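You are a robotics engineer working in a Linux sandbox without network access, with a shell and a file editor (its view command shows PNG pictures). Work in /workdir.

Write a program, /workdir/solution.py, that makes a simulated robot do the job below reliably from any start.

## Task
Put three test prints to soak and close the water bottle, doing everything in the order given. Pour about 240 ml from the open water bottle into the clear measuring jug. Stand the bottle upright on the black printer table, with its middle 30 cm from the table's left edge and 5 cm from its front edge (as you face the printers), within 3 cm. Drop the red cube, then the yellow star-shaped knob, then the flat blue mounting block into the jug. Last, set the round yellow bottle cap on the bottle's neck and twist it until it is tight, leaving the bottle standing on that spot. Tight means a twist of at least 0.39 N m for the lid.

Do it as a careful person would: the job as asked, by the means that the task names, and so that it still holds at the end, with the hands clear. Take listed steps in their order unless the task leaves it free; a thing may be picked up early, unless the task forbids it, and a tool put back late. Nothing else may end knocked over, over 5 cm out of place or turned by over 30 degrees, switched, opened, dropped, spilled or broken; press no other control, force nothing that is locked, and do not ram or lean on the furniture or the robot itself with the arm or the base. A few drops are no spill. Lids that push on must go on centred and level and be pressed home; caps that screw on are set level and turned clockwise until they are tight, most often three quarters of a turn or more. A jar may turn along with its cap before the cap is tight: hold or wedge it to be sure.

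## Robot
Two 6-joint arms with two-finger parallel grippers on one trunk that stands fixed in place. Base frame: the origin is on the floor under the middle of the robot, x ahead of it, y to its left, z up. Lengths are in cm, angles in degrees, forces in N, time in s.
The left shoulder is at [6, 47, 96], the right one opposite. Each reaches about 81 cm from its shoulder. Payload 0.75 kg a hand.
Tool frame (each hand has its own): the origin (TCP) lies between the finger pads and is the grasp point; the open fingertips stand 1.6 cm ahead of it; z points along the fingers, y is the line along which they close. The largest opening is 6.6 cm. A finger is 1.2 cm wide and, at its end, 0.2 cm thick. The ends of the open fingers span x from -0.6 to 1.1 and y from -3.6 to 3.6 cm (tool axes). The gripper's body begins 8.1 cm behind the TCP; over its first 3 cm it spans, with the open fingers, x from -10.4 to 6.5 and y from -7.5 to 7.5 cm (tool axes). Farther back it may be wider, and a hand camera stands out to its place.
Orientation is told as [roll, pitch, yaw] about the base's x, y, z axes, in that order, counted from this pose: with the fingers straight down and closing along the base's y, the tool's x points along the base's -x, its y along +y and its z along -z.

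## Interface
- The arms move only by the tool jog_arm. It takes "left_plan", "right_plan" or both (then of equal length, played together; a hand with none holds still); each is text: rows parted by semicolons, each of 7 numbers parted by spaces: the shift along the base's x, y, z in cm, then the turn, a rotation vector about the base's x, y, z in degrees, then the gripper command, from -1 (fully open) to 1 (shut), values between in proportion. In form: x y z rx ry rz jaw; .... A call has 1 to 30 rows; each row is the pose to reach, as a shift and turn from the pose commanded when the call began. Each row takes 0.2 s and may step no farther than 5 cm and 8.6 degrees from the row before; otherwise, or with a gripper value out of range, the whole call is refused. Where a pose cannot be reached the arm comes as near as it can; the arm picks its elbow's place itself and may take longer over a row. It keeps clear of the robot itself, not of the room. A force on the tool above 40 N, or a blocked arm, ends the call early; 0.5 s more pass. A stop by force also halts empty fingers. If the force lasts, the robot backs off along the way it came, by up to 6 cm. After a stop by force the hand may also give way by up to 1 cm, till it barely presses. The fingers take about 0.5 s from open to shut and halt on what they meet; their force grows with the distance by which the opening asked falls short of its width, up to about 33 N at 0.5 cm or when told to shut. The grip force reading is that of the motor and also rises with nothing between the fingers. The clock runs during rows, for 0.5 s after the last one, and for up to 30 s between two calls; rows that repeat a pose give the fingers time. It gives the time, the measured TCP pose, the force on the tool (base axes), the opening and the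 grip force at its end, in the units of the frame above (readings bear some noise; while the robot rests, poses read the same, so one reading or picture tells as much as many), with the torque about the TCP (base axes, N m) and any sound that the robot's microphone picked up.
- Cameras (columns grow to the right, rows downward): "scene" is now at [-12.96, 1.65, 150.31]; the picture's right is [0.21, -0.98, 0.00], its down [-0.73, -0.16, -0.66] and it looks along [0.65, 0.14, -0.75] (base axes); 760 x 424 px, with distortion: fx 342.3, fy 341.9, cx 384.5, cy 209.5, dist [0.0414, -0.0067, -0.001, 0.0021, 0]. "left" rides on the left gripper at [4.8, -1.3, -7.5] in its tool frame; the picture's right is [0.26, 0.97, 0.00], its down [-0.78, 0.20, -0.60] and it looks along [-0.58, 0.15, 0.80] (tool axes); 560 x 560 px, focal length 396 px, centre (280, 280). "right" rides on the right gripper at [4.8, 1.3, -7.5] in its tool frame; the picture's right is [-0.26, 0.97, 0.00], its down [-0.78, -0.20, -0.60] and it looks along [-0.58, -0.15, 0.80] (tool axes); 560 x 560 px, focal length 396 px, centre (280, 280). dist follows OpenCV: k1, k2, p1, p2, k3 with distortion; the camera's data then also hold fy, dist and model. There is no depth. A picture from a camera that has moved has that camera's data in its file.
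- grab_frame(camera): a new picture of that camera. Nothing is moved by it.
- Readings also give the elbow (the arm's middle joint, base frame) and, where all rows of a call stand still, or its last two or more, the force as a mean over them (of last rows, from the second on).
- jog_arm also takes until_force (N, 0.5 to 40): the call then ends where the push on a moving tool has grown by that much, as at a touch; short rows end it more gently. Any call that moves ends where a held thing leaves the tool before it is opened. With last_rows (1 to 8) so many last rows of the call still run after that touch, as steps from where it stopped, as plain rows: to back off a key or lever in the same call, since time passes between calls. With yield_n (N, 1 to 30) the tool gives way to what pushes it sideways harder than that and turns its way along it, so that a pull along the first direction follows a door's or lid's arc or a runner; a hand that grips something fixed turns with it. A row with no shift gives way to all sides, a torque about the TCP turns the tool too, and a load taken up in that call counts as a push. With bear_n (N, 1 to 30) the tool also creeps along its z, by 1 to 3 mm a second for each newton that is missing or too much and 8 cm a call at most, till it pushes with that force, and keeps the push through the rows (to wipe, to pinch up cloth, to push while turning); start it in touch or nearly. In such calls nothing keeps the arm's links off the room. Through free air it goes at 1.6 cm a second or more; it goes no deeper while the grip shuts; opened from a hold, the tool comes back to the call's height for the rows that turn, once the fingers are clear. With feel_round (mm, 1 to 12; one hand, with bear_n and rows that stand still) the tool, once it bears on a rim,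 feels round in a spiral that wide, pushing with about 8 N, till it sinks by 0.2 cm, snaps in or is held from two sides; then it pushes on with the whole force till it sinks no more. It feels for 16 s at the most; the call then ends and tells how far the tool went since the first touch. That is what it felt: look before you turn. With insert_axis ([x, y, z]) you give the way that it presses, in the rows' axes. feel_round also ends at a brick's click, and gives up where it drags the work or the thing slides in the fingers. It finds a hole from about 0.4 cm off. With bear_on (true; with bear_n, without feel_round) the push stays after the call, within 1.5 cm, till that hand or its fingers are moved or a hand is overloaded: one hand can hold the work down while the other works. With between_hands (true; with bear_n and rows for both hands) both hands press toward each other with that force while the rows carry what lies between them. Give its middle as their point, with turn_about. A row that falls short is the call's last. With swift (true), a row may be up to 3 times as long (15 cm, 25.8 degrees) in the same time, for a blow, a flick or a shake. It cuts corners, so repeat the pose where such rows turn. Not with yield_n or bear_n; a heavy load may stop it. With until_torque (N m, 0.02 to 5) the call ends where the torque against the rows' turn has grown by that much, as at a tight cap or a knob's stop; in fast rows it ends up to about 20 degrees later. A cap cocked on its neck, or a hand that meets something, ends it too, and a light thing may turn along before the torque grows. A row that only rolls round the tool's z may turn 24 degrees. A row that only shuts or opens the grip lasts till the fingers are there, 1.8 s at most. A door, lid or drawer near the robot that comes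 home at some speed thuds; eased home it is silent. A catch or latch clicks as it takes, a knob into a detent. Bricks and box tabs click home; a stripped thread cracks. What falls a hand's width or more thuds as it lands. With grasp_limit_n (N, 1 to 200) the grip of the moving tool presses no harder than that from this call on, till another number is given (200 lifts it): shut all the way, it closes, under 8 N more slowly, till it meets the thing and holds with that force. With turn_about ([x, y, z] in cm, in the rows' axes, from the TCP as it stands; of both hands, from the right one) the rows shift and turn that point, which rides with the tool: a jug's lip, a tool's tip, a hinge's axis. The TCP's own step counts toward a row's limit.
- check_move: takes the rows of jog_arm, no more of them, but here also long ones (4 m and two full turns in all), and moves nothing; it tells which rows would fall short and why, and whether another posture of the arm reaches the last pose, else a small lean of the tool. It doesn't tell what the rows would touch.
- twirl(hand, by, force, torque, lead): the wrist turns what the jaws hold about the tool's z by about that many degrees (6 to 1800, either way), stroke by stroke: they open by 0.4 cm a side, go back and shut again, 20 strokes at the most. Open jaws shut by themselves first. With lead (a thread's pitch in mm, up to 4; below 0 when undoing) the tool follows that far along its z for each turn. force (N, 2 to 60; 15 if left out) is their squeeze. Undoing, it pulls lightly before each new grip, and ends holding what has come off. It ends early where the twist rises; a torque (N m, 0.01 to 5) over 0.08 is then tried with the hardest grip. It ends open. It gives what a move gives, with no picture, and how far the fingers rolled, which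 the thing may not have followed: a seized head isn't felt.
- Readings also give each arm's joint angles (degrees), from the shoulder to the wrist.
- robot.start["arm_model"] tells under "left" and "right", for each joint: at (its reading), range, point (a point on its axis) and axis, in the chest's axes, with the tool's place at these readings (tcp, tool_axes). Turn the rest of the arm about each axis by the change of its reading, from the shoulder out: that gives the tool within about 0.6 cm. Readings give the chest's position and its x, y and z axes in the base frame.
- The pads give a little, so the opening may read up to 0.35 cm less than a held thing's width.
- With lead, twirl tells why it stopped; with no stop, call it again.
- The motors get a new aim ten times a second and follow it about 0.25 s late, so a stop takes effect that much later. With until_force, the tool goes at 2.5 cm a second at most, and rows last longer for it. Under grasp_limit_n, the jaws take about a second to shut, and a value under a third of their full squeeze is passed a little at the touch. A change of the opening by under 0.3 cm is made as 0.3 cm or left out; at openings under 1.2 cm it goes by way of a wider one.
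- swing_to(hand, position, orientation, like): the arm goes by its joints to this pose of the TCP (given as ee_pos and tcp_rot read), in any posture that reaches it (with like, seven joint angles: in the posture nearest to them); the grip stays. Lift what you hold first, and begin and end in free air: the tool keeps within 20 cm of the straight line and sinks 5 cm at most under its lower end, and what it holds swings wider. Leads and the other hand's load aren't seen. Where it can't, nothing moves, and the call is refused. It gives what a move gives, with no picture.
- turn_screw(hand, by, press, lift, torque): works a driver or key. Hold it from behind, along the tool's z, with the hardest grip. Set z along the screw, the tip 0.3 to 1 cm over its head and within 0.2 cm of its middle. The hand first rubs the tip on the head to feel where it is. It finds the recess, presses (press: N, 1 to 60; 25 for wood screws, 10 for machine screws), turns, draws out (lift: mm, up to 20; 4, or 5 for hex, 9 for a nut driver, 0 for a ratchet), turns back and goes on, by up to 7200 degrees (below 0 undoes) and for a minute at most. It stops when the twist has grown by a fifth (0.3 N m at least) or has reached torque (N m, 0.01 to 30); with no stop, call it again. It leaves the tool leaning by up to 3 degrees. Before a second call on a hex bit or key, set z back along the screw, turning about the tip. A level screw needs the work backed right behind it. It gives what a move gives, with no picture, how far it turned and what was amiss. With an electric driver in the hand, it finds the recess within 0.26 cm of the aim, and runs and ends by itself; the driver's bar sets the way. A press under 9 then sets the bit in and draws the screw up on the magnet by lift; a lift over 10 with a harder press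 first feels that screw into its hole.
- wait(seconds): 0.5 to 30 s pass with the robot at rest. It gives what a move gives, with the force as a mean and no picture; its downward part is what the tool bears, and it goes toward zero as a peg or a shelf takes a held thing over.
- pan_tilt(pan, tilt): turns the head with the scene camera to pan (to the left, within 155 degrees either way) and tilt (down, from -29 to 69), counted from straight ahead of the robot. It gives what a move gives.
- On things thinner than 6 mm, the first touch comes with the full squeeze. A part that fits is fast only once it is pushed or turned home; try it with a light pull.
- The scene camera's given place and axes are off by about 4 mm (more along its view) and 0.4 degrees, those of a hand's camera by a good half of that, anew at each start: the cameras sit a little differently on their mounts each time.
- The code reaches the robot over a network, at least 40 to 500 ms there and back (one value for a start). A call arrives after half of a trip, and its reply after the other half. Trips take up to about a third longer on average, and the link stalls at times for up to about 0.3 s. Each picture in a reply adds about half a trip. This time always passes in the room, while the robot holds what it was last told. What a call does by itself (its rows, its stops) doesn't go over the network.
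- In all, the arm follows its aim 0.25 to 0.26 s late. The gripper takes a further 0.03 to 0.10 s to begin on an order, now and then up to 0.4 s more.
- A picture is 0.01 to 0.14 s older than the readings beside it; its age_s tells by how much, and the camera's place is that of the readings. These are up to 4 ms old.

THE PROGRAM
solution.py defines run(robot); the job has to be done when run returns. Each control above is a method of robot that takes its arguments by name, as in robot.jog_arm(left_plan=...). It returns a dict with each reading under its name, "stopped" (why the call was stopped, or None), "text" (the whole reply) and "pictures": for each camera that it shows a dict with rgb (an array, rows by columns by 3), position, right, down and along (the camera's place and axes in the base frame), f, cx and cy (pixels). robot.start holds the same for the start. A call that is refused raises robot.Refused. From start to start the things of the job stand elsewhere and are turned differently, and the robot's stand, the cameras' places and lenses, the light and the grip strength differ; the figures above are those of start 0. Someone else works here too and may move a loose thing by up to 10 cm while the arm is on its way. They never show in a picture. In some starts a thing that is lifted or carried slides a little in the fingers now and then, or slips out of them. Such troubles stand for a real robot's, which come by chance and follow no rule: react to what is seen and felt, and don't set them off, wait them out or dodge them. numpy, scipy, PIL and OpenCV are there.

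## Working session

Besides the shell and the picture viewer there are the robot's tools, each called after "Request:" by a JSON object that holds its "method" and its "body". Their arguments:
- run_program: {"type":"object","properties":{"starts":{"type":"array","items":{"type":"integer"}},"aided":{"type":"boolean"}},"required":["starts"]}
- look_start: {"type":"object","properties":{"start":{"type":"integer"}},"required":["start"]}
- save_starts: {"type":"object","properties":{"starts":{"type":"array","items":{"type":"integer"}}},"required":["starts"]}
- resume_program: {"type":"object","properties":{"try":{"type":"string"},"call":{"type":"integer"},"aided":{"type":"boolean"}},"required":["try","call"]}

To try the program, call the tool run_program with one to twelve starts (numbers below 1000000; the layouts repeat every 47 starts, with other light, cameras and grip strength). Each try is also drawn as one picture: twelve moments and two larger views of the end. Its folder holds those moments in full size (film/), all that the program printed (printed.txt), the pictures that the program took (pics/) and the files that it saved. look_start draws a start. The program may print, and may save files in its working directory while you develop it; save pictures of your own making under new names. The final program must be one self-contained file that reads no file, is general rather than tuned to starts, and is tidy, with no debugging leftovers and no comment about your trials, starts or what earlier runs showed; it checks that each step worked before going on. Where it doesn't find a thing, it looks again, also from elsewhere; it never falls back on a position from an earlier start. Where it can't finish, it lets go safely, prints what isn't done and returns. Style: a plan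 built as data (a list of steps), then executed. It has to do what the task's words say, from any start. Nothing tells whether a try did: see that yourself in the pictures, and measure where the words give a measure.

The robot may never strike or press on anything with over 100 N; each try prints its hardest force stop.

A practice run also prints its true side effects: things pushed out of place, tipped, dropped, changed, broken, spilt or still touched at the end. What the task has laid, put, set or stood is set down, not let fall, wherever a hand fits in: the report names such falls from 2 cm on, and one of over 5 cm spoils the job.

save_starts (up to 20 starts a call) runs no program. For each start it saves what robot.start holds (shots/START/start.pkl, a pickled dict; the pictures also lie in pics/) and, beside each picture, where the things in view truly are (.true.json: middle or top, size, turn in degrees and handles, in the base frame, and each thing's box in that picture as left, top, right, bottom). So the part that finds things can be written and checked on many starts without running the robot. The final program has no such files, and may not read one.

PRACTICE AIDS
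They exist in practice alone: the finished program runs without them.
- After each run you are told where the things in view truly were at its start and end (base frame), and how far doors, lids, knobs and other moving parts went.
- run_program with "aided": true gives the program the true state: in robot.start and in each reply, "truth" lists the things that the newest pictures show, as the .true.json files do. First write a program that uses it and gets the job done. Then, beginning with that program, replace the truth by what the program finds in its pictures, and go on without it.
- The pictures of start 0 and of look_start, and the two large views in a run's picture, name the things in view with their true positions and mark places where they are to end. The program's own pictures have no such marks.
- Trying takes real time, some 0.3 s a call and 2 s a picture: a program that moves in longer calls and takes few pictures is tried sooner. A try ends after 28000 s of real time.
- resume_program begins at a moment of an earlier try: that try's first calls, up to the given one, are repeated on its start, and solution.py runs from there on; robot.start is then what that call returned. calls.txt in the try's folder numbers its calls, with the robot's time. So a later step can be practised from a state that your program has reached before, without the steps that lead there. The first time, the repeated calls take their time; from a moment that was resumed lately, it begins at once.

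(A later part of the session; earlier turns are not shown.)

```bash
cd /workdir; cat src/c_arm.py src/d_room.py
```

```text
# ---------------------------------------------------------------- the arms

MAX_OPENING = 6.6
STRAIGHT_WRIST = 14.0
STRAIGHT_ELBOW, FOLDED_ELBOW = 20.0, 155.0
OVER_SHOULDER = 8.0
FRICTION_BAND = np.array([0.25, 1.8, 0.65, 0.5, 0.6, 0.4])
# How far off an arm may be: six joints, the camera's place and axes, the base's place and lean.
ERROR_SPREAD = np.array([1.0, 0.7, 0.7, 3.0, 3.0, 3.0] + [0.2] * 3 + [0.2] * 3 + [0.6, 0.3, 0.1, 0.25, 0.25])
SCENE_SPREAD = np.array([0.5] * 3 + [0.4] * 3)


def finger_outline(side, opening):
    """Corners of one finger in the tool frame."""
    return np.array([[x, side * (opening / 2 + y), z] for z, xs, ys in (
        (1.6, (-0.6, 0.6), (0, 0.3)), (-4.0, (-1.6, 2.0), (0, 3.0)), (-6.0, (-2.0, 2.4), (0, 4.0)))
        for x in xs for y in ys])


class Arm:
    """One arm with its hand camera. Joint angles and poses are the true ones unless called read."""

    def __init__(self, robot, name):
        self.robot, self.name = robot, name
        self.chain = self.nominal = Kinematics(robot.start, name)
        self.errors = np.zeros(len(ERROR_SPREAD))
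        self.mount, self.window, self.held = None, None, None
        self.jaw, self.sense = -1.0, np.zeros(6)
        self.note(robot.start)
        self.command = self.read.copy()

    def note(self, reply):
        """Takes over the readings of a reply."""
        name = self.name
        axes = Rotation.from_euler("xyz", reply[name + "_tcp_rot"], degrees=True).as_matrix() @ TOOL_DOWN
        rough = np.array(reply[name + "_joint angles"])[Kinematics.JOINTS]
        self.read = self.nominal.refine(np.array(reply[name + "_ee_pos"]), axes, rough)
        self.opening, self.time = reply[name + "_width"], reply["time_s"]
        self.force, self.torque = np.array(reply[name + "_contact_force"]), np.array(reply[name + "_wrist_torque"])
        return reply

    @property
    def joints(self):
        return self.read + self.errors[:6]

    @property
    def pose(self):
        return self.chain.forward(self.joints)

    @property
    def load(self):
        """Balls (x, y, z, radius) in the tool frame that enclose what the hand holds."""
        return self.held.balls() if self.held else np.zeros((0, 4))

    def learn_mount(self, start):
        model, view = start["arm_model"][self.name], View(self.name, start["pictures"][self.name])
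        axes = Rotation.from_matrix(np.array(model["tool_axes"]).T).as_matrix()
        self.mount = axes.T @ (view.place - start[self.name + "_ee_pos"]), axes.T @ view.axes
        self.window = view
        view.place, view.axes = self.mount
        for side in (-1, 1):
            view.cover(finger_outline(side, MAX_OPENING), 12)

    def camera_pose(self, read, errors):
        tcp, axes = self.nominal.displaced(errors[12:15], errors[15:]).forward(read + errors[:6])
        return tcp + axes @ (self.mount[0] + errors[6:9]), axes @ turn(errors[9:12]) @ self.mount[1]

    def correct(self, errors):
        self.errors, self.chain = errors, self.nominal.displaced(errors[12:15], errors[15:])

    def view_of(self, picture):
        view = View(self.name, picture, opening=self.opening)
        axes = view.axes @ self.mount[1].T
        tcp = view.place - axes @ self.mount[0]
        view.joints = self.nominal.refine(tcp, axes, self.read)
        for side in (-1, 1):
            view.cover(tcp + finger_outline(side, self.opening) @ axes.T, 12)
        view.place, view.axes = self.camera_pose(view.joints, self.errors)
        return view

    def look(self):
        return self.view_of(self.robot.grab_frame(camera=self.name)["pictures"][self.name])

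    def look_at_fingers(self):
        """A view whose camera is placed in the tool frame."""
        view = self.look()
        view.place, view.axes = self.mount[0] + self.errors[6:9], turn(self.errors[9:12]) @ self.mount[1]
        return view

    def rest(self, seconds=0.5):
        return self.note(self.robot.wait(seconds=seconds))

    def jog(self, commands, **options):
        """Plays these commanded joint angles as rows. Returns whether a touch that was asked for ended the move."""
        commands = np.vstack([self.command, commands])
        parts = np.ceil(self.row_cost(commands, 4.6, 8.2) + 1e-9).astype(int)
        commands = np.vstack([np.linspace(a, b, n + 1)[1:] for a, b, n in zip(commands, commands[1:], parts)])
        while len(commands):
            tcp, axes = self.nominal.forward(self.command)
            count = min(30, np.searchsorted(np.cumsum(self.row_cost(np.vstack([self.command, commands]), 99, 170)), 1))
            places, turns = self.nominal.forward(commands[:count])
            rows = np.c_[places - tcp, turn_vector(turns @ axes.T), np.full(count, self.jaw)]
            plan = ";".join(" ".join(f"{value:.3f}" for value in row) for row in rows)
            reply = self.note(self.robot.jog_arm(**{self.name + "_plan": plan}, **options))
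            self.command, commands = commands[count - 1], commands[count:]
            if self.was_stopped(reply, "until_force" in options or "until_torque" in options):
                return True
        return False

    def was_stopped(self, reply, feeling=False):
        if not reply["stopped"] and np.abs(self.command - self.read).max() < 10:
            return False
        self.command, self.sense = self.read.copy(), np.zeros(6)
        if not (feeling and reply["stopped"]):
            raise Trouble(f"the {self.name} arm stopped: {reply['stopped'] or 'it fell short'}")
        return True

    def row_cost(self, path, speed, spin):
        """How many rows each step of a path takes at speed cm and spin degrees a row."""
        tcp, axes = self.chain.forward(path)
        return np.maximum(norm(np.diff(tcp, axis=0)) / speed, norm(turn_vector(axes[1:] @ axes[:-1].mT)) / spin)

    def swing(self, joints):
        """Goes to a posture by the joints, which also takes the wrist through its straight position."""
        command = self.compensated([joints])[0]
        tcp, axes = self.nominal.forward(command)
        angles = Rotation.from_matrix(axes @ TOOL_DOWN.T).as_euler("xyz", degrees=True)
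        reply = self.note(self.robot.swing_to(hand=self.name, position=tcp.tolist(), orientation=angles.tolist(),
                                              like=np.insert(command, 2, 0).tolist()))
        self.command = command
        self.was_stopped(reply)

    def compensated(self, path, share=1.0):
        """Commands that make the joints follow a path in spite of their sag and a share of their friction."""
        lead, at, commands = np.clip(self.command - self.read, -5, 5), self.joints, []
        for joints in path:
            moves = np.abs(joints - at) > 0.1
            sense = np.where(moves, np.sign(joints - at), self.sense)
            lead = lead + share * (sense - self.sense) * FRICTION_BAND / 2
            self.sense, at = sense, np.where(moves, joints, at)
            commands.append(joints - self.errors[:6] + lead)
        return np.clip(commands, *self.chain.limits.T)

    def paced(self, path, speed, spin):
        """The path at one posture a row, easing in and out, at most speed cm and spin degrees a row."""
        path = np.vstack([self.joints, path])
        cost = np.maximum(self.row_cost(path, speed, spin), np.abs(np.diff(path, axis=0)).max(1) / 9)
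        along = np.r_[0, np.cumsum(cost + 1e-6)]
        count = int(np.ceil(along[-1] + min(along[-1], 2)))
        pace = np.minimum(1, (np.minimum(np.arange(count), np.arange(count)[::-1]) + 1) / 3)
        return np.array([np.interp(np.cumsum(pace) / pace.sum() * along[-1], along, q) for q in path.T]).T

    def follow(self, path, speed=3.0, spin=6.0, **options):
        """Moves through a dense list of postures, at one speed or one for each."""
        speed = np.broadcast_to(speed, len(path))
        straight = np.flatnonzero(np.abs(np.array(path)[:-1, 4]) < STRAIGHT_WRIST)
        if not len(straight):
            return self.jog(self.compensated(self.paced(path, speed, spin)), **options)
        first = straight[0]
        last = first + np.count_nonzero(straight - np.arange(len(straight)) == first)
        if first:
            self.follow(path[:first], speed[:first], spin)
        self.swing(path[last])
        return last + 1 < len(path) and self.follow(path[last + 1:], speed[last + 1:], spin, **options)

    def settle(self, joints, within=0.15, tries=6):
        """Nudges the arm until the TCP is this near to where the posture puts it; its height counts half."""
        tcp, axes = self.chain.forward(joints)
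        for _ in range(tries):
            place, turned = self.pose
            if norm((place - tcp) * [1, 1, 0.5]) < within and norm(turn_vector(turned @ axes.T)) < 8 * within:
                break
            self.jog(np.repeat(self.compensated([joints], np.array([0.5, 1, 0.5, 0.4, 0.4, 0.4])), 3, 0))

    def grip(self, opening, force=None):
        self.jaw = 1 - 2 * min(opening / MAX_OPENING, 1)
        return self.jog([self.command] * 4, **({"grasp_limit_n": force} if force else {}))

    def posture(self, pose):
        """Joint angles for one or many poses given as x, y, z, heading, dip, roll."""
        return self.chain.inverse(pose[..., :3], tool_axes(*pose[..., 3:].T), 1)

    def line(self, tcp, axes, start=None):
        """Postures along the straight way to a pose; None where the joints cannot go that way."""
        start = self.joints if start is None else start
        place, turned = self.chain.forward(start)
        spin = turn_vector(axes @ turned.T)
        share = np.linspace(0, 1, int(max(norm(tcp - place) / 0.7, norm(spin) / 2)) + 2)[1:, None]
        return self.track(place + share * (tcp - place), turn(share * spin) @ turned, start)

    def track(self, places, turns, start):
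        """Postures for a dense list of poses that begins near a posture; None if there are none."""
        path = self.chain.inverse(places, turns, np.sign(start[4]))
        steps = np.abs(np.diff(np.vstack([start, path]), axis=0))
        return path if self.workable(path).all() and steps.max() < 15 else None

    def regular(self, joints):
        """Whether the elbow is neither stretched nor folded, and the wrist is not over the shoulder."""
        outward = (self.chain.links(joints)[1] - self.chain.shoulder) * level(self.chain.side * joints[..., 0])
        return (joints[..., 2] > STRAIGHT_ELBOW) & (joints[..., 2] < FOLDED_ELBOW) & (outward.sum(-1) > OVER_SHOULDER)

    def workable(self, joints, margin=5.0):
        """Whether postures keep a margin from the joints' ends and from where the arm is singular."""
        low, high = self.chain.limits.T + [[0, 0, STRAIGHT_ELBOW, 0, 0, 0], [0, 0, FOLDED_ELBOW - 180, 0, 0, 0]]
        return (((joints > low + margin) & (joints < high - margin)).all(-1) & self.regular(joints)
                & (np.abs(joints[..., 4]) > STRAIGHT_WRIST + margin / 2))

    @property
    def bent(self):
        return np.sign(self.joints[4])

    def reach(self, tcp, axes, speed=2.0, spin=5.0, within=None, **options):
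        """Moves the tool along a straight line. Returns whether a touch that was asked for ended the move."""
        path = self.line(tcp, axes)
        if path is None:
            raise Trouble(f"the {self.name} arm cannot go straight to {np.round(tcp)}")
        stopped = self.follow(path, speed, spin, **options)
        if within and not stopped:
            self.rest()
            self.settle(path[-1], within)
        return stopped

    def roll(self, angle, spin, **options):
        """Turns the last joint alone, by spin degrees a row. Returns whether a stop that was asked for ended it."""
        step = np.array([0, 0, 0, 0, 0, self.chain.side * angle])
        self.sense[5] = np.sign(step[5])
        return self.jog(self.command + np.linspace(0, 1, int(abs(angle) / spin) + 2)[1:, None] * step, **options)


def between(first, last, step):
    """Postures evenly spaced between two, the last one included."""
    return np.linspace(first, last, int(np.abs(last - first).max() / step) + 2)[1:]


def calibrate(arms, views):
    """Finds the errors of the arms and cameras. Returns points of the table top."""
    size = len(ERROR_SPREAD)
    share = {"left": slice(0, size), "right": slice(size, 2 * size), "scene": slice(2 * size, None)}

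    def model_pose(view, errors):
        own = errors[share[view.name]]
        if view.name == "scene":
            place, axes = view.told
            return place + axes @ own[:3], axes @ turn(own[3:])
        return arms[view.name].camera_pose(view.joints, own)

    errors, points = adjust_bundle(views, model_pose, np.r_[ERROR_SPREAD, ERROR_SPREAD, SCENE_SPREAD])
    for name in HANDS:
        arms[name].correct(errors[share[name]])
    log("errors", errors[:6], errors[size:size + 6])
    return points
# ---------------------------------------------------------------- keeping clear

# Balls (x, y, z, radius) in the tool frame that enclose the shut fingers, and the rest of the hand.
FINGER_BALLS = np.array([(x, side * y, z, r) for side in (-1, 1) for x, y, z, r in (
    (-0.35, 0.15, 1.3, 0.3), (0.35, 0.15, 1.3, 0.3), (-0.4, 0.35, 0.3, 0.45), (0.4, 0.35, 0.3, 0.45),
    (-0.5, 0.7, -1.0, 0.7), (0.6, 0.7, -1.0, 0.7), (-0.6, 1.1, -2.6, 1.1), (0.8, 1.1, -2.6, 1.1),
    (-0.6, 1.6, -4.6, 1.6), (1.0, 1.6, -4.6, 1.6), (0.0, 2.0, -6.8, 2.3))])
HAND_BALLS = np.array([(x, y, -9.6, 1.9) for x in (-1.6, 1.6) for y in (-5.8, -3, 0, 3, 5.8)]
                      + [(4.8, -1.3, -8.5, 2.0), (4.8, 1.3, -8.5, 2.0), (-8.2, 0, -11.5, 3.3), (-4, 0, -13, 2.5),
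                         (0, 0, -13.5, 3.8), (0, 0, -17, 3.5), (0, 0, -20, 3.5)])


def arm_balls(arm, joints, opening):
    """Centres and radii of balls that enclose the load, fingers, hand and forearm, for one posture or many."""
    elbow, wrist, _, tcp, axes = arm.chain.links(joints)
    balls = np.vstack([arm.load, FINGER_BALLS, HAND_BALLS])
    spread = np.r_[np.zeros(len(arm.load)), np.sign(FINGER_BALLS[:, 1]) / 2, np.zeros(len(HAND_BALLS))]
    local = balls[:, :3] + np.multiply.outer(opening, np.outer(spread, [0, 1, 0]))
    share = np.linspace(0, 1, 6)[:-1, None]
    centres = [tcp[..., None, :] + local @ axes.mT, elbow[..., None, :] + share * (wrist - elbow)[..., None, :]]
    return np.concatenate(centres, -2), np.r_[balls[:, 3], np.full(len(share), 4.0)]


class Box:
    def __init__(self, low, high, origin=np.zeros(3), heading=0.0):
        low, high = np.array(low, float), np.array(high, float)
        self.axes, self.half = about(2, heading), (high - low) / 2
        self.middle = origin + self.axes @ (high + low) / 2

    def distance(self, points):
        beyond = np.abs((points - self.middle) @ self.axes) - self.half
        return norm(np.maximum(beyond, 0)) + np.minimum(beyond.max(-1), 0)


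class Round:
    """An upright body of revolution; its profile lists (height, radius) from the foot up."""

    def __init__(self, foot, profile, hollow=False):
        self.foot, self.profile, self.hollow = foot, np.array(profile, float), hollow

    def distance(self, points):
        height = points[..., 2] - self.foot[2]
        aside = norm(points[..., :2] - self.foot[:2]) - np.interp(height, *self.profile.T)
        aside, above = np.abs(aside) if self.hollow else aside, height - self.profile[-1, 0]
        return np.where(above > 0, np.hypot(above, np.maximum(aside, 0)), np.maximum(aside, above))


class Balls:
    def __init__(self, centres, radii):
        self.centres, self.radii = centres, radii

    def distance(self, points):
        squares = (points ** 2).sum(-1)[..., None] + (self.centres ** 2).sum(-1) - 2 * points @ self.centres.T
        return (np.sqrt(np.maximum(squares, 0)) - self.radii).min(-1)


def gaps(arm, joints, obstacles, opening, handled=()):
    """Distances from each of the arm's balls to each obstacle. The fingers and their load may touch what is handled."""
    centres, radii = arm_balls(arm, joints, opening)
    bodies_from = [(body, 0) for body in obstacles] + [(body, len(arm.load) + len(FINGER_BALLS)) for body in handled]
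    return np.concatenate([body.distance(centres[..., first:, :]) - radii[first:] for body, first in bodies_from], -1)


def clearance(arm, joints, obstacles, opening, handled=()):
    return gaps(arm, joints, obstacles, opening, handled).min(-1)


def free_way(arm, goal, obstacles, margin=2.0):
    """Postures from the present one to the goal that keep clear of the obstacles; two random trees find detours."""
    ends, chance = np.array([arm.joints, goal]), np.random.default_rng(int(arm.time))
    gaps_at_ends = gaps(arm, ends, obstacles, arm.opening) - 0.2

    def keeps_room(path):
        """Near an end that is narrow, less room is enough; but no gap may close that is open there."""
        eased = (gaps_at_ends + 0.04 * np.abs(path[:, None] - ends).max(-1)[..., None]).min(1)
        needed = np.where(np.abs(path[:, 4]) < STRAIGHT_WRIST, 2.5 * margin, np.minimum(margin, eased.min(1)))
        return (gaps(arm, path, obstacles, arm.opening) > np.maximum(needed[:, None], np.minimum(eased, 0.3))).all()

    def clear(first, last):
        path = between(first, last, 1.0)
        return arm.regular(path[np.abs(path - ends[0]).max(1) > 5]).all() and keeps_room(path[::8]) and keeps_room(path)

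    def nearest(tree, joints):
        return tree[norm((np.array([branch[-1] for branch in tree]) - joints) * [3, 3, 2, 1, 1, 0.5]).argmin()]

    stops, trees = list(ends) if clear(*ends) else None, ([[ends[0]]], [[ends[1]]])
    for count in range(0 if stops else 4000):
        grown, other = trees[count % 2], trees[1 - count % 2]
        aim = ends[0] + chance.uniform() * (ends[1] - ends[0]) + chance.normal(size=6) * min(15 + count / 20, 50)
        branch = nearest(grown, aim - [0, 10, 10, 0, 0, 0])
        step = np.clip(aim - [0, 10, 10, 0, 0, 0], *(arm.chain.limits + [6, -6]).T) - branch[-1]
        stop = branch[-1] + step * min(1, chance.uniform(5, 40) / np.abs(step).max())
        if clear(branch[-1], stop):
            grown.append(branch + [stop])
            if clear(stop, nearest(other, stop)[-1]):
                stops = (grown[-1] + nearest(other, stop)[::-1])[::1 - 2 * (count % 2)]
                break
    if not stops:
        raise Trouble(f"no free way for the {arm.name} arm")
    path, at = [], 0
    while at < len(stops) - 1:
        last = next(i for i in range(len(stops) - 1, at, -1) if i == at + 1 or clear(stops[at], stops[i]))
        path, at = path + list(between(stops[at], stops[last], 2.0)), last


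BOTTLE_PROFILE = [(0, 3.2), (13.5, 3.2), (19, 1.4), (19.4, 1.65), (21.3, 1.65)]
JUG_HEIGHT = 14.5


def bodies(name, foot, heading):
    """The obstacles that a thing makes."""
    if name == "bottle":
        return [Round(foot, BOTTLE_PROFILE)]
    if name == "jug":
        return [Round(foot, [(0, 4.95), (JUG_HEIGHT + 0.1, 5.95)], hollow=True),
                Box((5.5, -0.9, 3), (10.3, 0.9, 13.6), foot, heading), Box((-7.2, -1.5, 11.5), (-5.6, 1.5, 14.6), foot, heading)]
    if name == "cube":
        return [Box((-1.5, -1.5, 0), (1.5, 1.5, 3), foot, heading)]
    if name == "mount":
        return [Box((-2.5, -2, 0), (2.5, 2, 1.2), foot, heading), Round(foot, [(0, 0.9), (2.7, 0.9)])]
    if name == "knob":
        return [Round(foot, [(0, 2.4), (1.3, 2.4), (1.4, 0.9), (2.6, 0.9)])]
    return [Round(foot, [(0, 1.6), (1.3, 1.6)])]


class Room:
    """The furniture around the table's front left corner, and where each thing was last seen."""

    FURNITURE = [
        ((21, -33.5, 8.2), (70, -6, 9.6)), ((29, -36, 0), (70, 0, 8.2)),      # small printer: bed, base
        ((20, -22, 0), (70, -12.5, 8.2)), ((18, -20.2, 0), (22, -15.5, 6.8)),  # its rail, belt knob and cable
        ((24, -48, 0), (70, -33, 8)), ((36, -200, 0), (70, 2, 70)),           # its display; both gantries
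        ((0, -200, 0), (70, -57.5, 9.6)), ((27, -70, 0), (70, -52, 40)),      # large printer: bed, upright
        ((14, 14, -76), (80, 90, 2)), ((22, 22, 0), (80, 90, 30)),            # cart with the spool dryer
        ((1.4, -41.2, 0), (8.8, -36.4, 2)), ((5.3, -51.3, 0), (13.3, -41.3, 2.7)),      # other prints
        ((17.2, -39.8, 0), (18.3, -38.4, 0.5)), ((21.8, -22.7, 0), (23.8, -21.2, 0.6))]  # scraps of filament
    PLATFORM = Box((-60, -100, 0), (17.5, 100, 83.5))

    def __init__(self, corner, heading):
        self.corner, self.heading, self.things = corner, heading, {}
        self.table = Box((0, -200, -76), (100, 0, 0), corner, heading)
        self.furniture = [self.PLATFORM] + [Box(*box, corner, heading) for box in self.FURNITURE]

    def spot(self, from_front, from_left):
        return self.corner + np.multiply.outer(from_front, level(self.heading)) + np.multiply.outer(from_left, level(self.heading - 90))

    def bodies(self, names):
        return [body for name in names for body in ([self.table] if name == "table" else bodies(name, *self.things[name]))]

    def obstacles(self, *without):
        return self.furniture + self.bodies(name for name in ["table", *self.things] if name not in without)
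```

```bash
cd /workdir; cat src/e_find.py src/f_gauge.py
```

```text
# ---------------------------------------------------------------- finding things

def ramp(values, zero, one):
    return np.clip((values - zero) / (one - zero), 0, 1)


def evidence(view, kind):
    """How much each pixel looks like this kind of surface, from 0 to 1."""
    if kind not in view.maps:
        red, green, blue = np.moveaxis(np.log(cv2.GaussianBlur(view.rgb.astype(np.float32), (0, 0), 0.7) + 6), -1, 0)
        if kind == "red":
            found = ramp(red - green, 0.25, 0.55) * ramp(green - blue, 0.5, 0.3)
        elif kind == "blue":
            found = ramp(blue - red, 0.0, 0.5)
        elif kind == "yellow":
            found = ramp(green - blue, 0.28, 0.65) * ramp(red - green, -0.14, -0.04) * ramp(red - green, 0.6, 0.4)
        elif kind == "pale yellow":
            found = np.maximum(evidence(view, "yellow"), 0.9 * ramp(np.exp(np.minimum(red, green)), 150, 240))
        elif kind == "label":
            found = np.maximum(ramp(green, 4.8, 5.3), ramp(green - np.maximum(red, blue), 0.15, 0.4) * ramp(green, 4.0, 4.5))
        else:
            disc = cv2.getStructuringElement(cv2.MORPH_ELLIPSE, (9, 9))
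            found = ramp(cv2.morphologyEx(green, cv2.MORPH_TOPHAT, disc), 0, 0.25)
        view.maps[kind] = found.astype(np.float32)
    return view.maps[kind]


def rectangle(length, width):
    def radius(angle):
        return 0.5 / np.maximum(np.abs(np.cos(np.radians(angle))) / length, np.abs(np.sin(np.radians(angle))) / width)
    return radius


def lobed(middle, lobe, count):
    return lambda angle: middle + lobe * np.cos(np.radians(count * angle))


def circle(radius):
    return lambda angle: np.full(np.shape(angle), radius)


def spouted(radius, spout):
    return lambda angle: radius + spout / (1 + (wrap(angle - 180) / 19) ** 2) ** 1.5


class Prism:
    """An upright part of a thing between two heights, with one kind of surface."""

    def __init__(self, kind, radius, low, high):
        self.kind, self.radius, self.low, self.high = kind, radius, low, high

    def probes(self, view, foot, heading, step):
        """Pairs of points just inside and just outside the edge that this view would see."""
        angle = np.arange(0, 360, 7.5)
        inward = np.array([1, 0, -1])[:, None, None] * UP - level(angle + heading)
        edge = (foot + self.radius(angle)[:, None] * level(angle + heading)
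                + np.linspace(self.low, self.high, 3)[:, None, None] * UP)
        if self.kind == "line":
            return np.vstack([edge[1], edge[1]]), np.vstack([edge[1] + 0.6 * inward[1], edge[1] - 0.6 * inward[1]])
        inward[..., 2] *= min(1, (self.high - self.low) / (2 * step))
        inner, outer = (edge + step * inward).reshape(-1, 3), (edge - step * inward).reshape(-1, 3)
        sight = (outer - view.place)[:, None]
        nearest = ((foot - view.place)[:2] @ sight[..., :2].mT) / norm(sight[..., :2]) ** 2
        ray = view.place - foot + sight * (nearest + np.linspace(-3, 3, 41) / norm(sight[..., :2]))[..., None]
        rise = (foot[2] + np.linspace(self.low, self.high, 9) - view.place[2]) / (sight[..., 2] + 1e-9)
        ray = np.concatenate([ray, view.place - foot + sight * rise[..., None]], 1)
        hit = (np.abs(ray[..., 2] - (self.low + self.high) / 2) < (self.high - self.low) / 2 + 1e-6) & (
            norm(ray[..., :2]) < self.radius(heading_of(ray) - heading))
        return inner[~hit.any(1)], outer[~hit.any(1)]

    def contrast(self, view, foot, heading, step, shifts):
        """For each shift of the thing: the contrast across its edge, and how much of the edge is seen."""
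        inner, outer = (view.project(points + shifts[:, None]) for points in self.probes(view, foot, heading, step))
        if not inner.size:
            return np.zeros((2, len(shifts)))
        seen, image = view.sees(inner) & view.sees(outer), evidence(view, self.kind)
        return np.array([((view.sample(image, inner) - view.sample(image, outer)) * seen).mean(1), seen.mean(1)])

    def share_seen(self, view, foot):
        rim = foot + self.high * UP + self.radius(0.0) * level(np.arange(0, 360, 30))
        return view.sees(view.project(rim)).mean()

    def guesses(self, views, region, height, count):
        """The likeliest places in a region (lowest and highest x, y), by a rough look."""
        cells = np.stack(np.meshgrid(*(np.arange(a, b, 0.25) for a, b in zip(*region)), [height], indexing="ij"), -1)[:, :, 0]
        radii = self.radius(np.arange(360.0))
        away = norm(np.indices((65, 65)).T - 32) * 0.25
        inside, around = away < radii.min(), np.abs(away - radii.max() - 0.8) < 0.3
        if self.kind == "line":
            inside, around = np.abs(away - radii.min()) < 0.2, np.abs(np.abs(away - radii.min()) - 0.8) < 0.2
        total, seen = 0, 0.2 * len(views)
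        for view in views:
            pixels = view.project(cells + UP * (self.low + self.high) / 2)
            visible = view.sees(pixels)
            total, seen = total + view.sample(evidence(view, self.kind), pixels) * visible, seen + visible
        kernel = inside / inside.sum() - around / around.sum()
        score = cv2.filter2D(total / seen, -1, kernel, borderType=cv2.BORDER_CONSTANT)
        peaks = score == ndimage.maximum_filter(score, 9)
        return cells[peaks][np.argsort(-score[peaks])[:count]]


Found = namedtuple("Found", "foot heading quality")


class Outline:
    """The parts by which a thing is known, and the turn after which it looks the same (0: round)."""

    def __init__(self, parts, symmetry=0):
        self.parts, self.symmetry = parts, symmetry

    def fit(self, views, foot, steps=(0.3, 0.15, 0.07)):
        """The place and heading near a guess that fit the pictures best, and how well (0 to 1)."""
        pairs = [(part, view) for part in self.parts for view in views if part.share_seen(view, foot)]
        headings = np.arange(0, max(self.symmetry, 1), 15.0)
        heading, quality = 0.0, 0.0
        for step in steps if pairs else ():
            shifts = step * np.stack(np.meshgrid(np.arange(-3, 4), np.arange(-3, 4), [0]), -1).reshape(-1, 3)
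            total, seen = np.sum([[part.contrast(view, foot, h, step, shifts) for h in headings]
                                  for part, view in pairs], 0).swapaxes(0, 1)
            score = total / np.maximum(seen, len(self.parts) * (0.5 + 0.2 * len(views)))
            weight = np.maximum(score - score.max() + 0.03 * abs(score.max()) + 1e-9, 0)
            best = headings[score.max(1).argmax()]
            heading = best + weight.sum(1) @ wrap(headings - best, self.symmetry or 360) / weight.sum()
            foot, quality = foot + weight.sum(0) @ shifts / weight.sum(), max(quality, score.max())
            headings = heading + (np.arange(-2, 3) * 15 * step if self.symmetry else np.zeros(1))
        return Found(foot, heading, quality)

    def search(self, views, region, height):
        rough = [self.fit(views, foot, (0.3,)) for foot in self.parts[0].guesses(views, region, height, 4)]
        return self.fit(views, max(rough, key=lambda found: found.quality).foot)


OUTLINES = {
    "bottle": Outline([Prism("yellow", circle(1.6), 19.55, 19.9), Prism("label", circle(3.25), 5.5, 11.05)]),
    "jug": Outline([Prism("line", spouted(5.85, 1.18), 14.47, 14.47)], 360),
    "cube": Outline([Prism("red", rectangle(3, 3), 0, 3)], 90),
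    "knob": Outline([Prism("pale yellow", lobed(2.18, 0.27, 6), 0.1, 1.2)], 60),
    "mount": Outline([Prism("blue", rectangle(5, 4.05), 0.05, 1.2)], 180),
    "cap": Outline([Prism("pale yellow", circle(1.61), 0, 1.15)]),
}

PRINTS = {"cube": "red", "knob": "yellow", "mount": "blue"}
RECOGNISED = {"bottle": 0.2, "jug": 0.2, "cube": 0.35, "knob": 0.35, "mount": 0.35, "cap": 0.35}


def floats(name, views, jug):
    """Whether most views agree that something of this print's colour is in the jug."""
    heading, radius, height = grid(np.arange(0, 360, 10), np.arange(0.5, 4.6, 0.5), np.arange(1, 7, 0.5))
    points = jug + radius[:, None] * level(heading) + height[:, None] * UP
    shown = np.ma.stack([np.ma.array(view.sample(evidence(view, PRINTS[name]), view.project(points)),
                                     mask=~view.sees(view.project(points))) for view in views])
    log("floats", name, (shown.filled(0) > 0.6).mean(1), np.mean(np.ma.median(shown, 0).filled(0) > 0.3))
    return np.mean(np.ma.median(shown, 0).filled(0) > 0.3) > 0.02


def tableness(views, points):
    """High where points lie on the bare table top, which is light and looks alike from all sides."""
    shades = []
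    for view in views:
        pixels = view.project(points)
        shades.append(np.ma.array(np.log(view.sample(view.rgb, pixels)[..., 0] + 6.0), mask=~view.sees(pixels)))
    shades = np.ma.stack(shades)
    return np.ma.median(shades, 0) - shades.std(0)


def find_corner(views, height):
    """The table's front left corner and its heading."""
    def edge(origin, inward, offsets, span):
        points = origin + offsets[:, None, None] * level(inward) + span[:, None] * level(inward + 90)
        fading = np.exp(-np.arange(20) / 5)
        profile = np.ma.median(tableness(views, points), 1)
        steps = np.convolve(profile.filled(profile.max()), np.r_[fading[::-1], -fading] / fading.sum(), "valid")
        return steps.max(), origin + offsets[steps.argmax() + 20] * level(inward), inward

    fronts = [edge(np.array([0, -9, height]), heading, np.arange(17, 46, 0.1), np.arange(-19, 19, 0.5))
              for heading in range(-6, 7, 2)]
    front, middle, heading = max(fronts, key=lambda found: found[0] - 0.02 * abs(found[2]))
    side, corner, _ = edge(middle, heading - 90, np.arange(-46, -12, 0.1), np.arange(1, 22, 0.25))
    if min(front, side) < 0.15:
        raise Trouble("the table's edges are not seen")
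    return corner, float(heading)
# ---------------------------------------------------------------- measuring

# What the bottle can hold (ml) at a tilt (degrees).
TILTS = np.arange(70, 104, 2)
KEPT = np.array([474, 463, 448, 428, 401, 364, 321, 275, 228, 182, 136, 94, 57, 28, 13, 5, 0])


def jug_bore(height):
    return 4.74 + 0.07 * height


def water_in_jug(empty, view, foot):
    """Millilitres in the jug: the picture differs from the empty one up to the far edge of the water."""
    heights = np.arange(-0.6, 6, 0.025)
    wall = level(heading_of(foot - view.place) + np.arange(-60, 61, 1.5))
    wall = foot + jug_bore(heights)[:, None, None] * wall + heights[:, None, None] * UP
    before, after = (v.sample(np.log(cv2.GaussianBlur(v.rgb.astype(np.float32), (0, 0), 0.8) + 10), v.project(wall))
                     for v in (empty, view))
    after -= np.median((after - before)[heights > 4.5], (0, 1))
    change = np.maximum(after - ndimage.maximum_filter(before, (9, 3, 1)), ndimage.minimum_filter(before, (9, 3, 1)) - after)
    change = ramp(change.max(-1), 0.02, 0.08)[:, view.sees(view.project(wall)).all(0)]
    fading = np.exp(-np.arange(30) / 20)
    steps = np.convolve(change.mean(1), np.r_[-fading[::-1], fading] / fading.sum(), "valid")
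    if not steps.max() > 0.2:
        return 0.0
    depth = max(heights[steps.argmax() + 30] - 0.4, 0)
    return np.pi * jug_bore(0.35 + depth / 2) ** 2 * depth


class Held:
    """A thing between the fingers, with its foot and its upright axis in the tool frame."""

    MIDDLE, RADII = 1.2, {"cube": 2.4, "knob": 2.6, "mount": 3.2, "cap": 1.7}

    def __init__(self, name, arm, foot):
        tcp, self.axes = arm.pose
        self.name, self.foot, self.upward = name, self.axes.T @ (foot - tcp) * [1, 0, 1], self.axes.T @ UP

    def balls(self):
        return np.array([[*(self.foot + self.MIDDLE * self.upward), self.RADII[self.name]]])


def detail(view, blur):
    """The picture's edges and print at one scale, without its shading."""
    red = np.log(view.rgb[..., 0].astype(np.float32) + 10)
    return np.tanh((cv2.GaussianBlur(red, (0, 0), blur) - cv2.GaussianBlur(red, (0, 0), 2 * blur)) / 0.1)


class HeldBottle(Held):
    """Follows the bottle's place in the fingers by its label."""

    SLIDE = np.array([0.6, 0.02, 0.3, 2.5, 4, 1.5])    # a likely shift and turn in the tool frame

    def __init__(self, arm, foot):
        super().__init__("bottle", arm, foot)
        self.origin, self.first, self.slide = foot, (self.foot, self.upward), np.zeros(6)
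        self.picture = arm.look_at_fingers()
        angle, height = grid(np.arange(-46, 47, 2), np.arange(6, 11.4, 0.07))
        facing = unit(np.cross(self.upward, np.cross(self.picture.place - self.foot, self.upward)))
        self.label = self.foot + height[:, None] * self.upward + 3.2 * turn(angle[:, None] * self.upward) @ facing

    @property
    def mouth(self):
        return self.foot + BOTTLE_PROFILE[-1][0] * self.upward

    def balls(self):
        heights = np.array([1.6, 4, 6.5, 9, 11.5, 13.5, 15.5, 17.5, 19.3, 20.4])
        return np.c_[self.foot + heights[:, None] * self.upward, np.interp(heights, *np.array(BOTTLE_PROFILE).T) + 0.1]

    def tilt(self, axes):
        return np.degrees(np.arccos(min((axes @ self.upward)[2], 1)))

    def upright(self, heading):
        """Tool axes with which the bottle stands upright."""
        ahead = unit(UP - self.upward[2] * self.upward)
        return about(2, heading) @ np.array([ahead, np.cross(self.upward, ahead), self.upward])

    def update(self, view):
        """Tries slides and turns in the fingers, ever finer, and keeps the best if the label is recognised with it."""
        chance, best = np.random.default_rng(0), self.slide[None]
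        for blur, spreads in ((6, (1.5, 1, 0.7, 0.5)), (3, (0.4, 0.3, 0.2, 0.15)), (1.5, (0.1, 0.07, 0.05, 0.03))):
            pattern, image = view.sample(detail(self.picture, blur), view.project(self.label)), detail(view, blur)
            marked = np.argsort(-np.abs(pattern))[:2400:6]
            for spread in spreads:
                trials = np.vstack([self.slide, best, chance.choice(best, 1200) + scatter(chance, 1200, spread * self.SLIDE)])
                seen = view.sample(image, view.project(self.label[marked] @ turn(trials[:, 3:]).mT + trials[:, None, :3]))
                likeness = unit(seen + 1e-6) @ unit(pattern[marked])
                order = np.argsort(0.01 * norm((trials - self.slide) / self.SLIDE) - likeness)
                best = trials[order[:15]]
        log("slid", best[0], likeness[order[0]])
        if likeness[order[0]] > 0.35:
            self.slide, turned = best[0], turn(best[0, 3:])
            self.foot, self.upward = turned @ self.first[0] + self.slide[:3], turned @ self.first[1]
```

```bash
cd /workdir; cat src/g_job.py src/h_pour.py
```

```text
# ---------------------------------------------------------------- the job

# Hand poses (x, y, z, heading, dip, roll) from which the table is surveyed, and where the hands wait.
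SURVEY = {
    "left": [(40, 28, 106, -100, 40, 140), (40, 2, 106, -60, 60, -150), (28, 24, 108, -70, 30, -120),
             (38, 30, 104, 10, 100, 100), (40, 22, 106, 30, 120, 100), (30, 14, 106, -60, 80, 0),
             (14, 2, 106, 20, 70, 40), (18, 16, 108, 10, 40, 120)],
    "right": [(38, -30, 106, 100, 30, 100), (40, -28, 104, 90, 70, -70), (36, -18, 104, 40, 110, -40),
              (32, 2, 110, 80, 60, 150), (30, -8, 106, 70, 80, 20), (16, -2, 108, -20, 30, -130),
              (18, -24, 106, 20, 40, -120), (24, -30, 104, -20, 60, -120)]}
PARKED = {"left": (20, 36, 112, -30, 80, 0), "right": (20, -36, 112, 30, 80, 0)}
UNSURVEYED = [Box((20, -100, 0), (200, 100, 99)), Box((62, -100, 0), (200, 100, 200)), Box((-50, -100, 0), (20, 100, 90))]

Way = namedtuple("Way", "number joints room cost")


class Workplace:
    """Moving about and looking."""

    def __init__(self, robot):
        self.robot, self.room, self.scene = robot, None, None
        self.placed, self.doubts = [], []
        self.arms = {hand: Arm(robot, hand) for hand in HANDS}
        self.left, self.right = self.arms["left"], self.arms["right"]

    def other(self, arm):
        return self.right if arm is self.left else self.left

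    def obstacles(self, arm, *without):
        other = self.other(arm)
        return (self.room.obstacles(*without) if self.room else UNSURVEYED) + [Balls(*arm_balls(other, other.joints, other.opening))]

    def go(self, arm, joints):
        """Takes a free way to a posture, slowly where it is narrow."""
        obstacles = self.obstacles(arm)
        path = free_way(arm, joints, obstacles)
        room = ndimage.minimum_filter1d(clearance(arm, path, obstacles, arm.opening), 5)
        arm.follow(path, np.clip(0.7 * room, 1, 4), 7)

    def park(self, arm):
        self.go(arm, arm.posture(np.array(PARKED[arm.name])))

    def back_out(self, arm, distance=5.0):
        """Draws the hand straight out from among the things, in the direction with the most room."""
        tcp, axes = arm.pose
        ways = [arm.line(tcp + distance * unit(share * UP - (1 - share) * axes[:, 2]), axes) for share in (0.1, 0.3, 0.5, 0.7, 1)]
        ways = [way for way in ways if way is not None]
        rooms = [np.minimum(clearance(arm, way, self.obstacles(arm), arm.opening), 2) for way in ways]
        if ways:
            arm.follow(ways[np.argmax([3 * room.min() + room.mean() for room in rooms])], 0.8)

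    def best_way(self, arm, places, turns, cost, handled=(), opening=MAX_OPENING, least=0.4, plenty=2.0, bends=(1, -1)):
        """Of many ways (axis 0), each a short list of poses (axis 1), the cheapest that the arm can go."""
        joints = np.concatenate([arm.chain.inverse(places, turns, bent) for bent in bends])
        opening = np.tile(np.broadcast_to(opening, places.shape[:2]), (len(bends), 1))
        travel = np.abs(joints[:, 0] - arm.joints).max(1) / 100 + (joints[:, 0, 4] * arm.bent < 0)
        cost = np.tile(cost, len(bends)) + travel + 3.0 * ~arm.workable(joints, 15).all(1)
        smooth = np.abs(np.diff(joints, axis=1, prepend=joints[:, :1])).max((1, 2)) < 70
        ways = np.flatnonzero(arm.workable(joints, 7).all(1) & smooth)
        obstacles, handled, best = self.obstacles(arm, *handled), self.room.bodies(handled), Way(0, None, 0.0, np.inf)
        for batch in np.array_split(ways[np.argsort(cost[ways])], len(ways) // 100 + 1):
            if not len(batch) or cost[batch[0]] > best.cost:
                break
            room = clearance(arm, joints[batch], obstacles, opening[batch], handled).min(1)
            total = np.where(room > least, cost[batch] + 10 * np.maximum(plenty - room, 0) + 30 * np.maximum(0.4 - room, 0), np.inf)
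            if total.min() < best.cost:
                at = total.argmin()
                best = Way(batch[at] % len(places), joints[batch[at]], room[at], total[at])
        if best.joints is None:
            raise Trouble(f"the {arm.name} hand has no room")
        return best

    def aim_camera(self, arm, points, eyes, cost):
        """Moves the hand's camera to one of these places, so that it sees the points past the fingers."""
        which, roll, raised = grid(np.arange(len(eyes)), np.arange(0, 360, 15), [-20, -12, -4])
        sight = unit(points.mean(0) - eyes[which])
        turns = tool_axes(heading_of(sight), -np.degrees(np.arcsin(sight[:, 2])), roll) @ about(0, raised) @ arm.mount[1].T
        places = eyes[which] - turns @ arm.mount[0]
        hidden = 1 - arm.window.sees(arm.window.project((points - places[:, None]) @ turns)).mean(1)
        way = self.best_way(arm, places[:, None], turns[:, None], cost[which] + 30 * hidden, least=1.5, plenty=3)
        self.go(arm, way.joints[0])
        arm.rest(1.0)

    def look(self, camera):
        """A view in which the arms and what they hold are marked as hidden."""
        if camera == "scene":
            view = View(camera, self.robot.grab_frame(camera=camera)["pictures"][camera])
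            view.place, view.axes = self.scene or view.told
        else:
            view = self.arms[camera].look()
        for arm in self.arms.values():
            centres, radii = arm_balls(arm, arm.joints, arm.opening)
            shown = len(arm.load) if arm.name == camera else None
            view.cover_balls(centres[:shown], radii[:shown])
        log("view", view)
        return view

    def tour(self, arms):
        """Views of the table from all round. Once the room is known, each tour looks from other places."""
        views = []
        for arm in arms:
            chance = np.random.default_rng(int(arm.time))
            arm.grip(MAX_OPENING)
            for pose in SURVEY[arm.name]:
                postures = arm.posture(np.array([pose]))
                if self.room:
                    postures = arm.posture(pose + scatter(chance, 30, np.array([3, 3, 1, 5, 5, 5])))
                    postures = postures[arm.workable(postures, 10)]
                    postures = postures[clearance(arm, postures, self.obstacles(arm), MAX_OPENING) > 3]
                if len(postures):
                    self.go(arm, postures[0])
                    arm.rest()
                    views.append(self.look(arm.name))
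            self.park(arm)
        return views

    def search(self, name, views):
        return OUTLINES[name].search(views, (self.room.spot(0, 58)[:2], self.room.spot(26, 0)[:2]), self.room.corner[2])

    def find_things(self, views):
        held = [arm.held.name for arm in self.arms.values() if arm.held]
        for name in OUTLINES:
            if name not in held + self.placed:
                found = self.search(name, views)
                log("found", name, found)
                if found.quality > RECOGNISED[name]:
                    self.room.things[name] = found[:2]
                elif name in PRINTS and "jug" in self.room.things and floats(name, views, self.place_of("jug")):
                    self.placed.append(name)

    def place_of(self, name):
        if name not in self.room.things:
            raise Trouble(f"the {name} is not found")
        return self.room.things[name][0]

    def check_places(self, *names):
        """Makes sure that these things are where they were. One that is merely not recognised is doubted only once."""
        views = [self.look(camera) for camera in ("scene", *HANDS)]
        for name in names:
            outline, foot = OUTLINES[name], self.place_of(name)
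            fits = [outline.fit([view], foot) for view in views if outline.parts[0].share_seen(view, foot) > 0.7]
            log("check", name, [np.array([norm(fit.foot - foot), fit.quality]) for fit in fits])
            if any(fit.quality > RECOGNISED[name] and norm(fit.foot - foot) < 1.4 for fit in fits):
                continue
            found = self.search(name, views)
            log("   search", name, found.foot - foot, found.quality)
            elsewhere = found.quality > 1.5 * RECOGNISED[name] and norm(found.foot - foot) > 1.4
            if (elsewhere or fits) and not any(norm(foot - place) < 0.7 and kind >= elsewhere for place, kind in self.doubts):
                self.doubts.append((foot, elsewhere))
                raise Trouble(f"the {name} is not seen where it was")

    def survey(self):
        """Calibrates the arms on the table's pattern, and finds the table and the things."""
        for arm in self.arms.values():
            arm.learn_mount(self.robot.start)
            self.park(arm)
        self.robot.pan_tilt(pan=0, tilt=50)
        views = [self.look("scene"), *self.tour(self.arms.values())]
        points = calibrate(self.arms, views)
        self.scene = views[0].place, views[0].axes
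        self.room = Room(*find_corner(views, np.median(points[:, 2])))
        log("corner", self.room.corner, self.room.heading)
        self.find_things(views[1:])
        for name in OUTLINES:
            self.place_of(name)
# ---------------------------------------------------------------- the bottle

GRIP_HEIGHT = 9.3
CARRY_HEIGHT = 16.5
EASY_REACH = 50.0
FIRM, HARDEST = 25, 200


def around(foot, radius, heights):
    """Points on rings around an upright axis."""
    heading, height = grid(np.arange(0, 360, 30), heights)
    return foot + radius * level(heading) + height[:, None] * UP


class Pouring(Workplace):
    """Taking the bottle, pouring from it and standing it."""

    def __init__(self, robot):
        super().__init__(robot)
        self.fills = []

    def reach_around_bottle(self, arm, natural, bends, lift=0.0):
        """Comes up to the bottle's shoulder and slides the open fingers down around its body."""
        foot = self.place_of("bottle")
        heading, dip = grid(natural + np.arange(-80, 81, 5), [8, 14])
        steps = np.array([(-7, 17.5), (0.5, 17), (0.5, 13), (0.5, GRIP_HEIGHT), (0.5, GRIP_HEIGHT + lift)])
        places = foot + steps[:, :1] * level(heading)[:, None] + steps[:, 1:] * UP
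        turns = np.repeat(tool_axes(heading, dip)[:, None], len(steps), 1)
        way = self.best_way(arm, places, turns, dip / 4 + np.abs(heading - natural) / 15, ["bottle"], bends=bends)
        places, axes, across = places[way.number], turns[way.number, 0], level(heading[way.number] + 90)
        arm.grip(MAX_OPENING)
        self.go(arm, way.joints[0])
        arm.rest()
        seen = OUTLINES["bottle"].fit([self.look(arm.name)], foot)
        log("bottle", heading[way.number], dip[way.number], way.room, seen.foot - foot, seen.quality)
        if seen.quality < RECOGNISED["bottle"] or norm(seen.foot - foot) > 1.2:
            raise Trouble("the bottle is not where it was")
        self.check_places("jug")
        shift = across * (across @ (seen.foot - foot))
        arm.reach(places[1] + shift, axes, within=0.15)
        arm.reach(places[3] + shift, axes, 1.0)
        self.room.things["bottle"] = foot + shift, 0.0

    def grip_bottle(self, arm, force):
        arm.grip(0, force)
        if arm.opening < 4.5:
            raise Trouble("the fingers missed the bottle")

    def leave_bottle(self, arm):
        """Opens the fingers and slides them up to the neck before they draw back."""
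        arm.grip(MAX_OPENING)
        tcp, axes = arm.pose
        arm.reach(tcp + 8 * UP, axes, 1.0)
        self.back_out(arm, 7)
        self.park(arm)

    def take_bottle(self):
        arm = self.right
        if not arm.held:
            self.reach_around_bottle(arm, 20, (-1,), CARRY_HEIGHT)
            self.grip_bottle(arm, FIRM)
            arm.held = HeldBottle(arm, self.room.things.pop("bottle")[0])
        self.raise_bottle()

    def raise_bottle(self):
        """Brings the held bottle upright and higher than the jug."""
        arm, bottle = self.right, self.right.held
        tcp, axes = arm.pose
        upright = bottle.upright(heading_of(axes[:, 2]))
        rise = self.room.corner[2] + CARRY_HEIGHT - (tcp + upright @ bottle.foot)[2]
        arm.reach(tcp + rise * UP, axes, 1.5)
        arm.reach(tcp + rise * UP, upright, 1.5, 4)
        self.check_bottle()

    def carry_to(self, place, axes):
        """Carries the bottle along a line; where the wrist would come straight, it leans back on the way."""
        arm = self.right
        if arm.line(place, axes) is None:
            tcp, now = arm.pose
            halfway = turn(turn_vector(axes @ now.T) / 2) @ now
            arm.reach((tcp + place) / 2, turn(-20 * level(heading_of(halfway[:, 2]) + 90)) @ halfway, 1.5, 4)
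        arm.reach(place, axes, 1.5, 4)

    def check_bottle(self):
        arm = self.right
        if arm.opening < 4:
            raise Trouble("the bottle has slipped out")
        arm.held.update(arm.look_at_fingers())

    def pouring_poses(self, heading, height, tilts):
        """Poses that tip the bottle to the hand's left until its mouth is over the jug."""
        bottle, left = self.right.held, level(heading + 90)
        turns = bottle.upright(heading)[..., None, :, :] @ about(2, -np.append(tilts, 88))
        mouth = self.place_of("jug") + np.multiply.outer(height, UP) - 1.0 * left
        away = 8 * ramp(tilts, 66, 10)[:, None] * UP - 2 * ramp(tilts, 60, 0)[:, None] * left[..., None, :]
        return (mouth - turns[..., -1, :, :] @ bottle.mouth)[..., None, :] + away, turns[..., :-1, :, :]

    def watch_jug(self):
        foot = self.place_of("jug")
        heading, distance, height = grid(np.arange(80, 200, 10), [21, 24], [6.5, 8])
        eyes = foot + distance[:, None] * level(heading) + height[:, None] * UP
        self.aim_camera(self.left, around(foot, 5.5, [0, 2, 4, 6, 14.5]), eyes, np.abs(heading - 125) / 15 + height + distance / 3)

    def tip_bottle(self, amount, empty):
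        """Tips the bottle further, step by step, while the left camera follows the water in the jug.

        Each level that is read tells how much the bottle held at first. Without a picture of the empty jug
        the tilt alone decides."""
        arm, goal = self.right, 80.0
        for _ in range(10):
            arm.roll(arm.held.tilt(arm.pose[1]) - goal, 0.3 if self.fills else 0.6)
            arm.rest(5)
            self.check_bottle()
            tilt = arm.held.tilt(arm.pose[1])
            kept = np.interp(tilt, TILTS, KEPT)
            seen = water_in_jug(empty, self.look("left"), self.place_of("jug")) if empty else 0
            if seen > 25 and seen + kept < KEPT[0] + 50:
                self.fills.append(seen + kept)
            fill = np.median(self.fills[-3:]) if self.fills else 0
            missing = amount - max(np.clip(seen + kept, fill - 10, fill + 10) - kept, 0)
            log("tilt", np.array([goal, tilt, seen, missing]), np.array(self.fills), arm.pose[0] + arm.pose[1] @ arm.held.mouth - self.place_of("jug"))
            if missing < 6 or tilt > 99:
                break
            goal = min(tilt + 4, 100, np.interp(missing * (0.8 if missing > 45 else 1) - kept, -KEPT, TILTS))
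        arm.roll(tilt - 66, 4)
        return amount - missing

    def pour(self, amount):
        arm = self.right
        self.watch_jug()
        self.take_bottle()
        self.check_places("jug")
        heading, height = grid(np.arange(-50, 71, 5), [18.5, 19.3, 20.1, 21])
        places, turns = self.pouring_poses(heading, height, np.array([0, 25, 50, 66, 82, 98]))
        way = self.best_way(arm, places, turns, np.abs(heading - 10) / 15 + 2 * height, opening=arm.opening,
                            least=0.5, plenty=1.0, bends=(arm.bent,))
        heading, height = heading[way.number], height[way.number]
        log("pour", heading, height, way.room)
        self.carry_to(places[way.number, 0], turns[way.number, 0])
        self.check_places("jug")
        path = arm.track(*self.pouring_poses(heading, height, np.arange(1, 67)), arm.joints)
        if path is None:
            raise Trouble("the bottle cannot be tipped here")
        arm.follow(path, 1.5, 4)
        self.check_bottle()
        arm.reach(*(pose[0] for pose in self.pouring_poses(heading, height, np.array([68]))), 0.5, 1, within=0.4)
        self.check_places("jug")
        empty = None if self.fills else self.look("left")
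        poured = self.tip_bottle(amount, empty)
        arm.follow(path[::-1], 1.5, 4)
        log("poured", poured, empty and water_in_jug(empty, self.look("left"), self.place_of("jug")))
        if poured < 0.9 * amount:
            raise Trouble("too little water is in the jug")
        self.park(self.left)

    def put_bottle(self, spot):
        """Stands the held bottle on a spot; a little off it where that makes the next steps easier."""
        arm, bottle = self.right, self.right.held
        self.check_places(*self.room.things)
        heading, aside, out = grid(np.arange(-40, 91, 5), np.arange(0, 360, 45), [0, 0.8, 1.6])
        feet, turns = spot + out[:, None] * level(aside), bottle.upright(heading)
        places = (feet - turns @ bottle.foot)[:, None] + np.array([CARRY_HEIGHT, 8, 0])[:, None] * UP
        cost = np.abs(heading - 20) / 15 + 6 * out + 9 * np.maximum(norm((feet - arm.chain.shoulder)[:, :2]) - EASY_REACH, 0)
        if "cube" in self.room.things:
            cost += 9 * np.maximum(15 - norm(feet - self.place_of("cube")), 0)
        way = self.best_way(arm, places, np.repeat(turns[:, None], 3, 1), cost, ["table"], plenty=1.2, bends=(arm.bent,))
        places, foot, heading = places[way.number], feet[way.number], heading[way.number]
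        self.carry_to(places[0], turns[way.number])
        self.check_bottle()
        axes = bottle.upright(heading)
        arm.reach(foot - axes @ bottle.foot + 1.5 * UP, axes, 1.5, within=0.3)
        self.check_bottle()
        axes = bottle.upright(heading)
        arm.reach(foot - axes @ bottle.foot - 0.5 * UP, axes, 0.3, 1)
        arm.rest()
        tcp, axes = arm.pose
        log("stood", heading, way.room, tcp + axes @ bottle.foot - spot, bottle.tilt(axes), arm.force)
        arm.held, self.room.things["bottle"] = None, (np.append((tcp + axes @ bottle.foot)[:2], spot[2]), 0.0)
        self.leave_bottle(arm)
        self.check_places("bottle")
```

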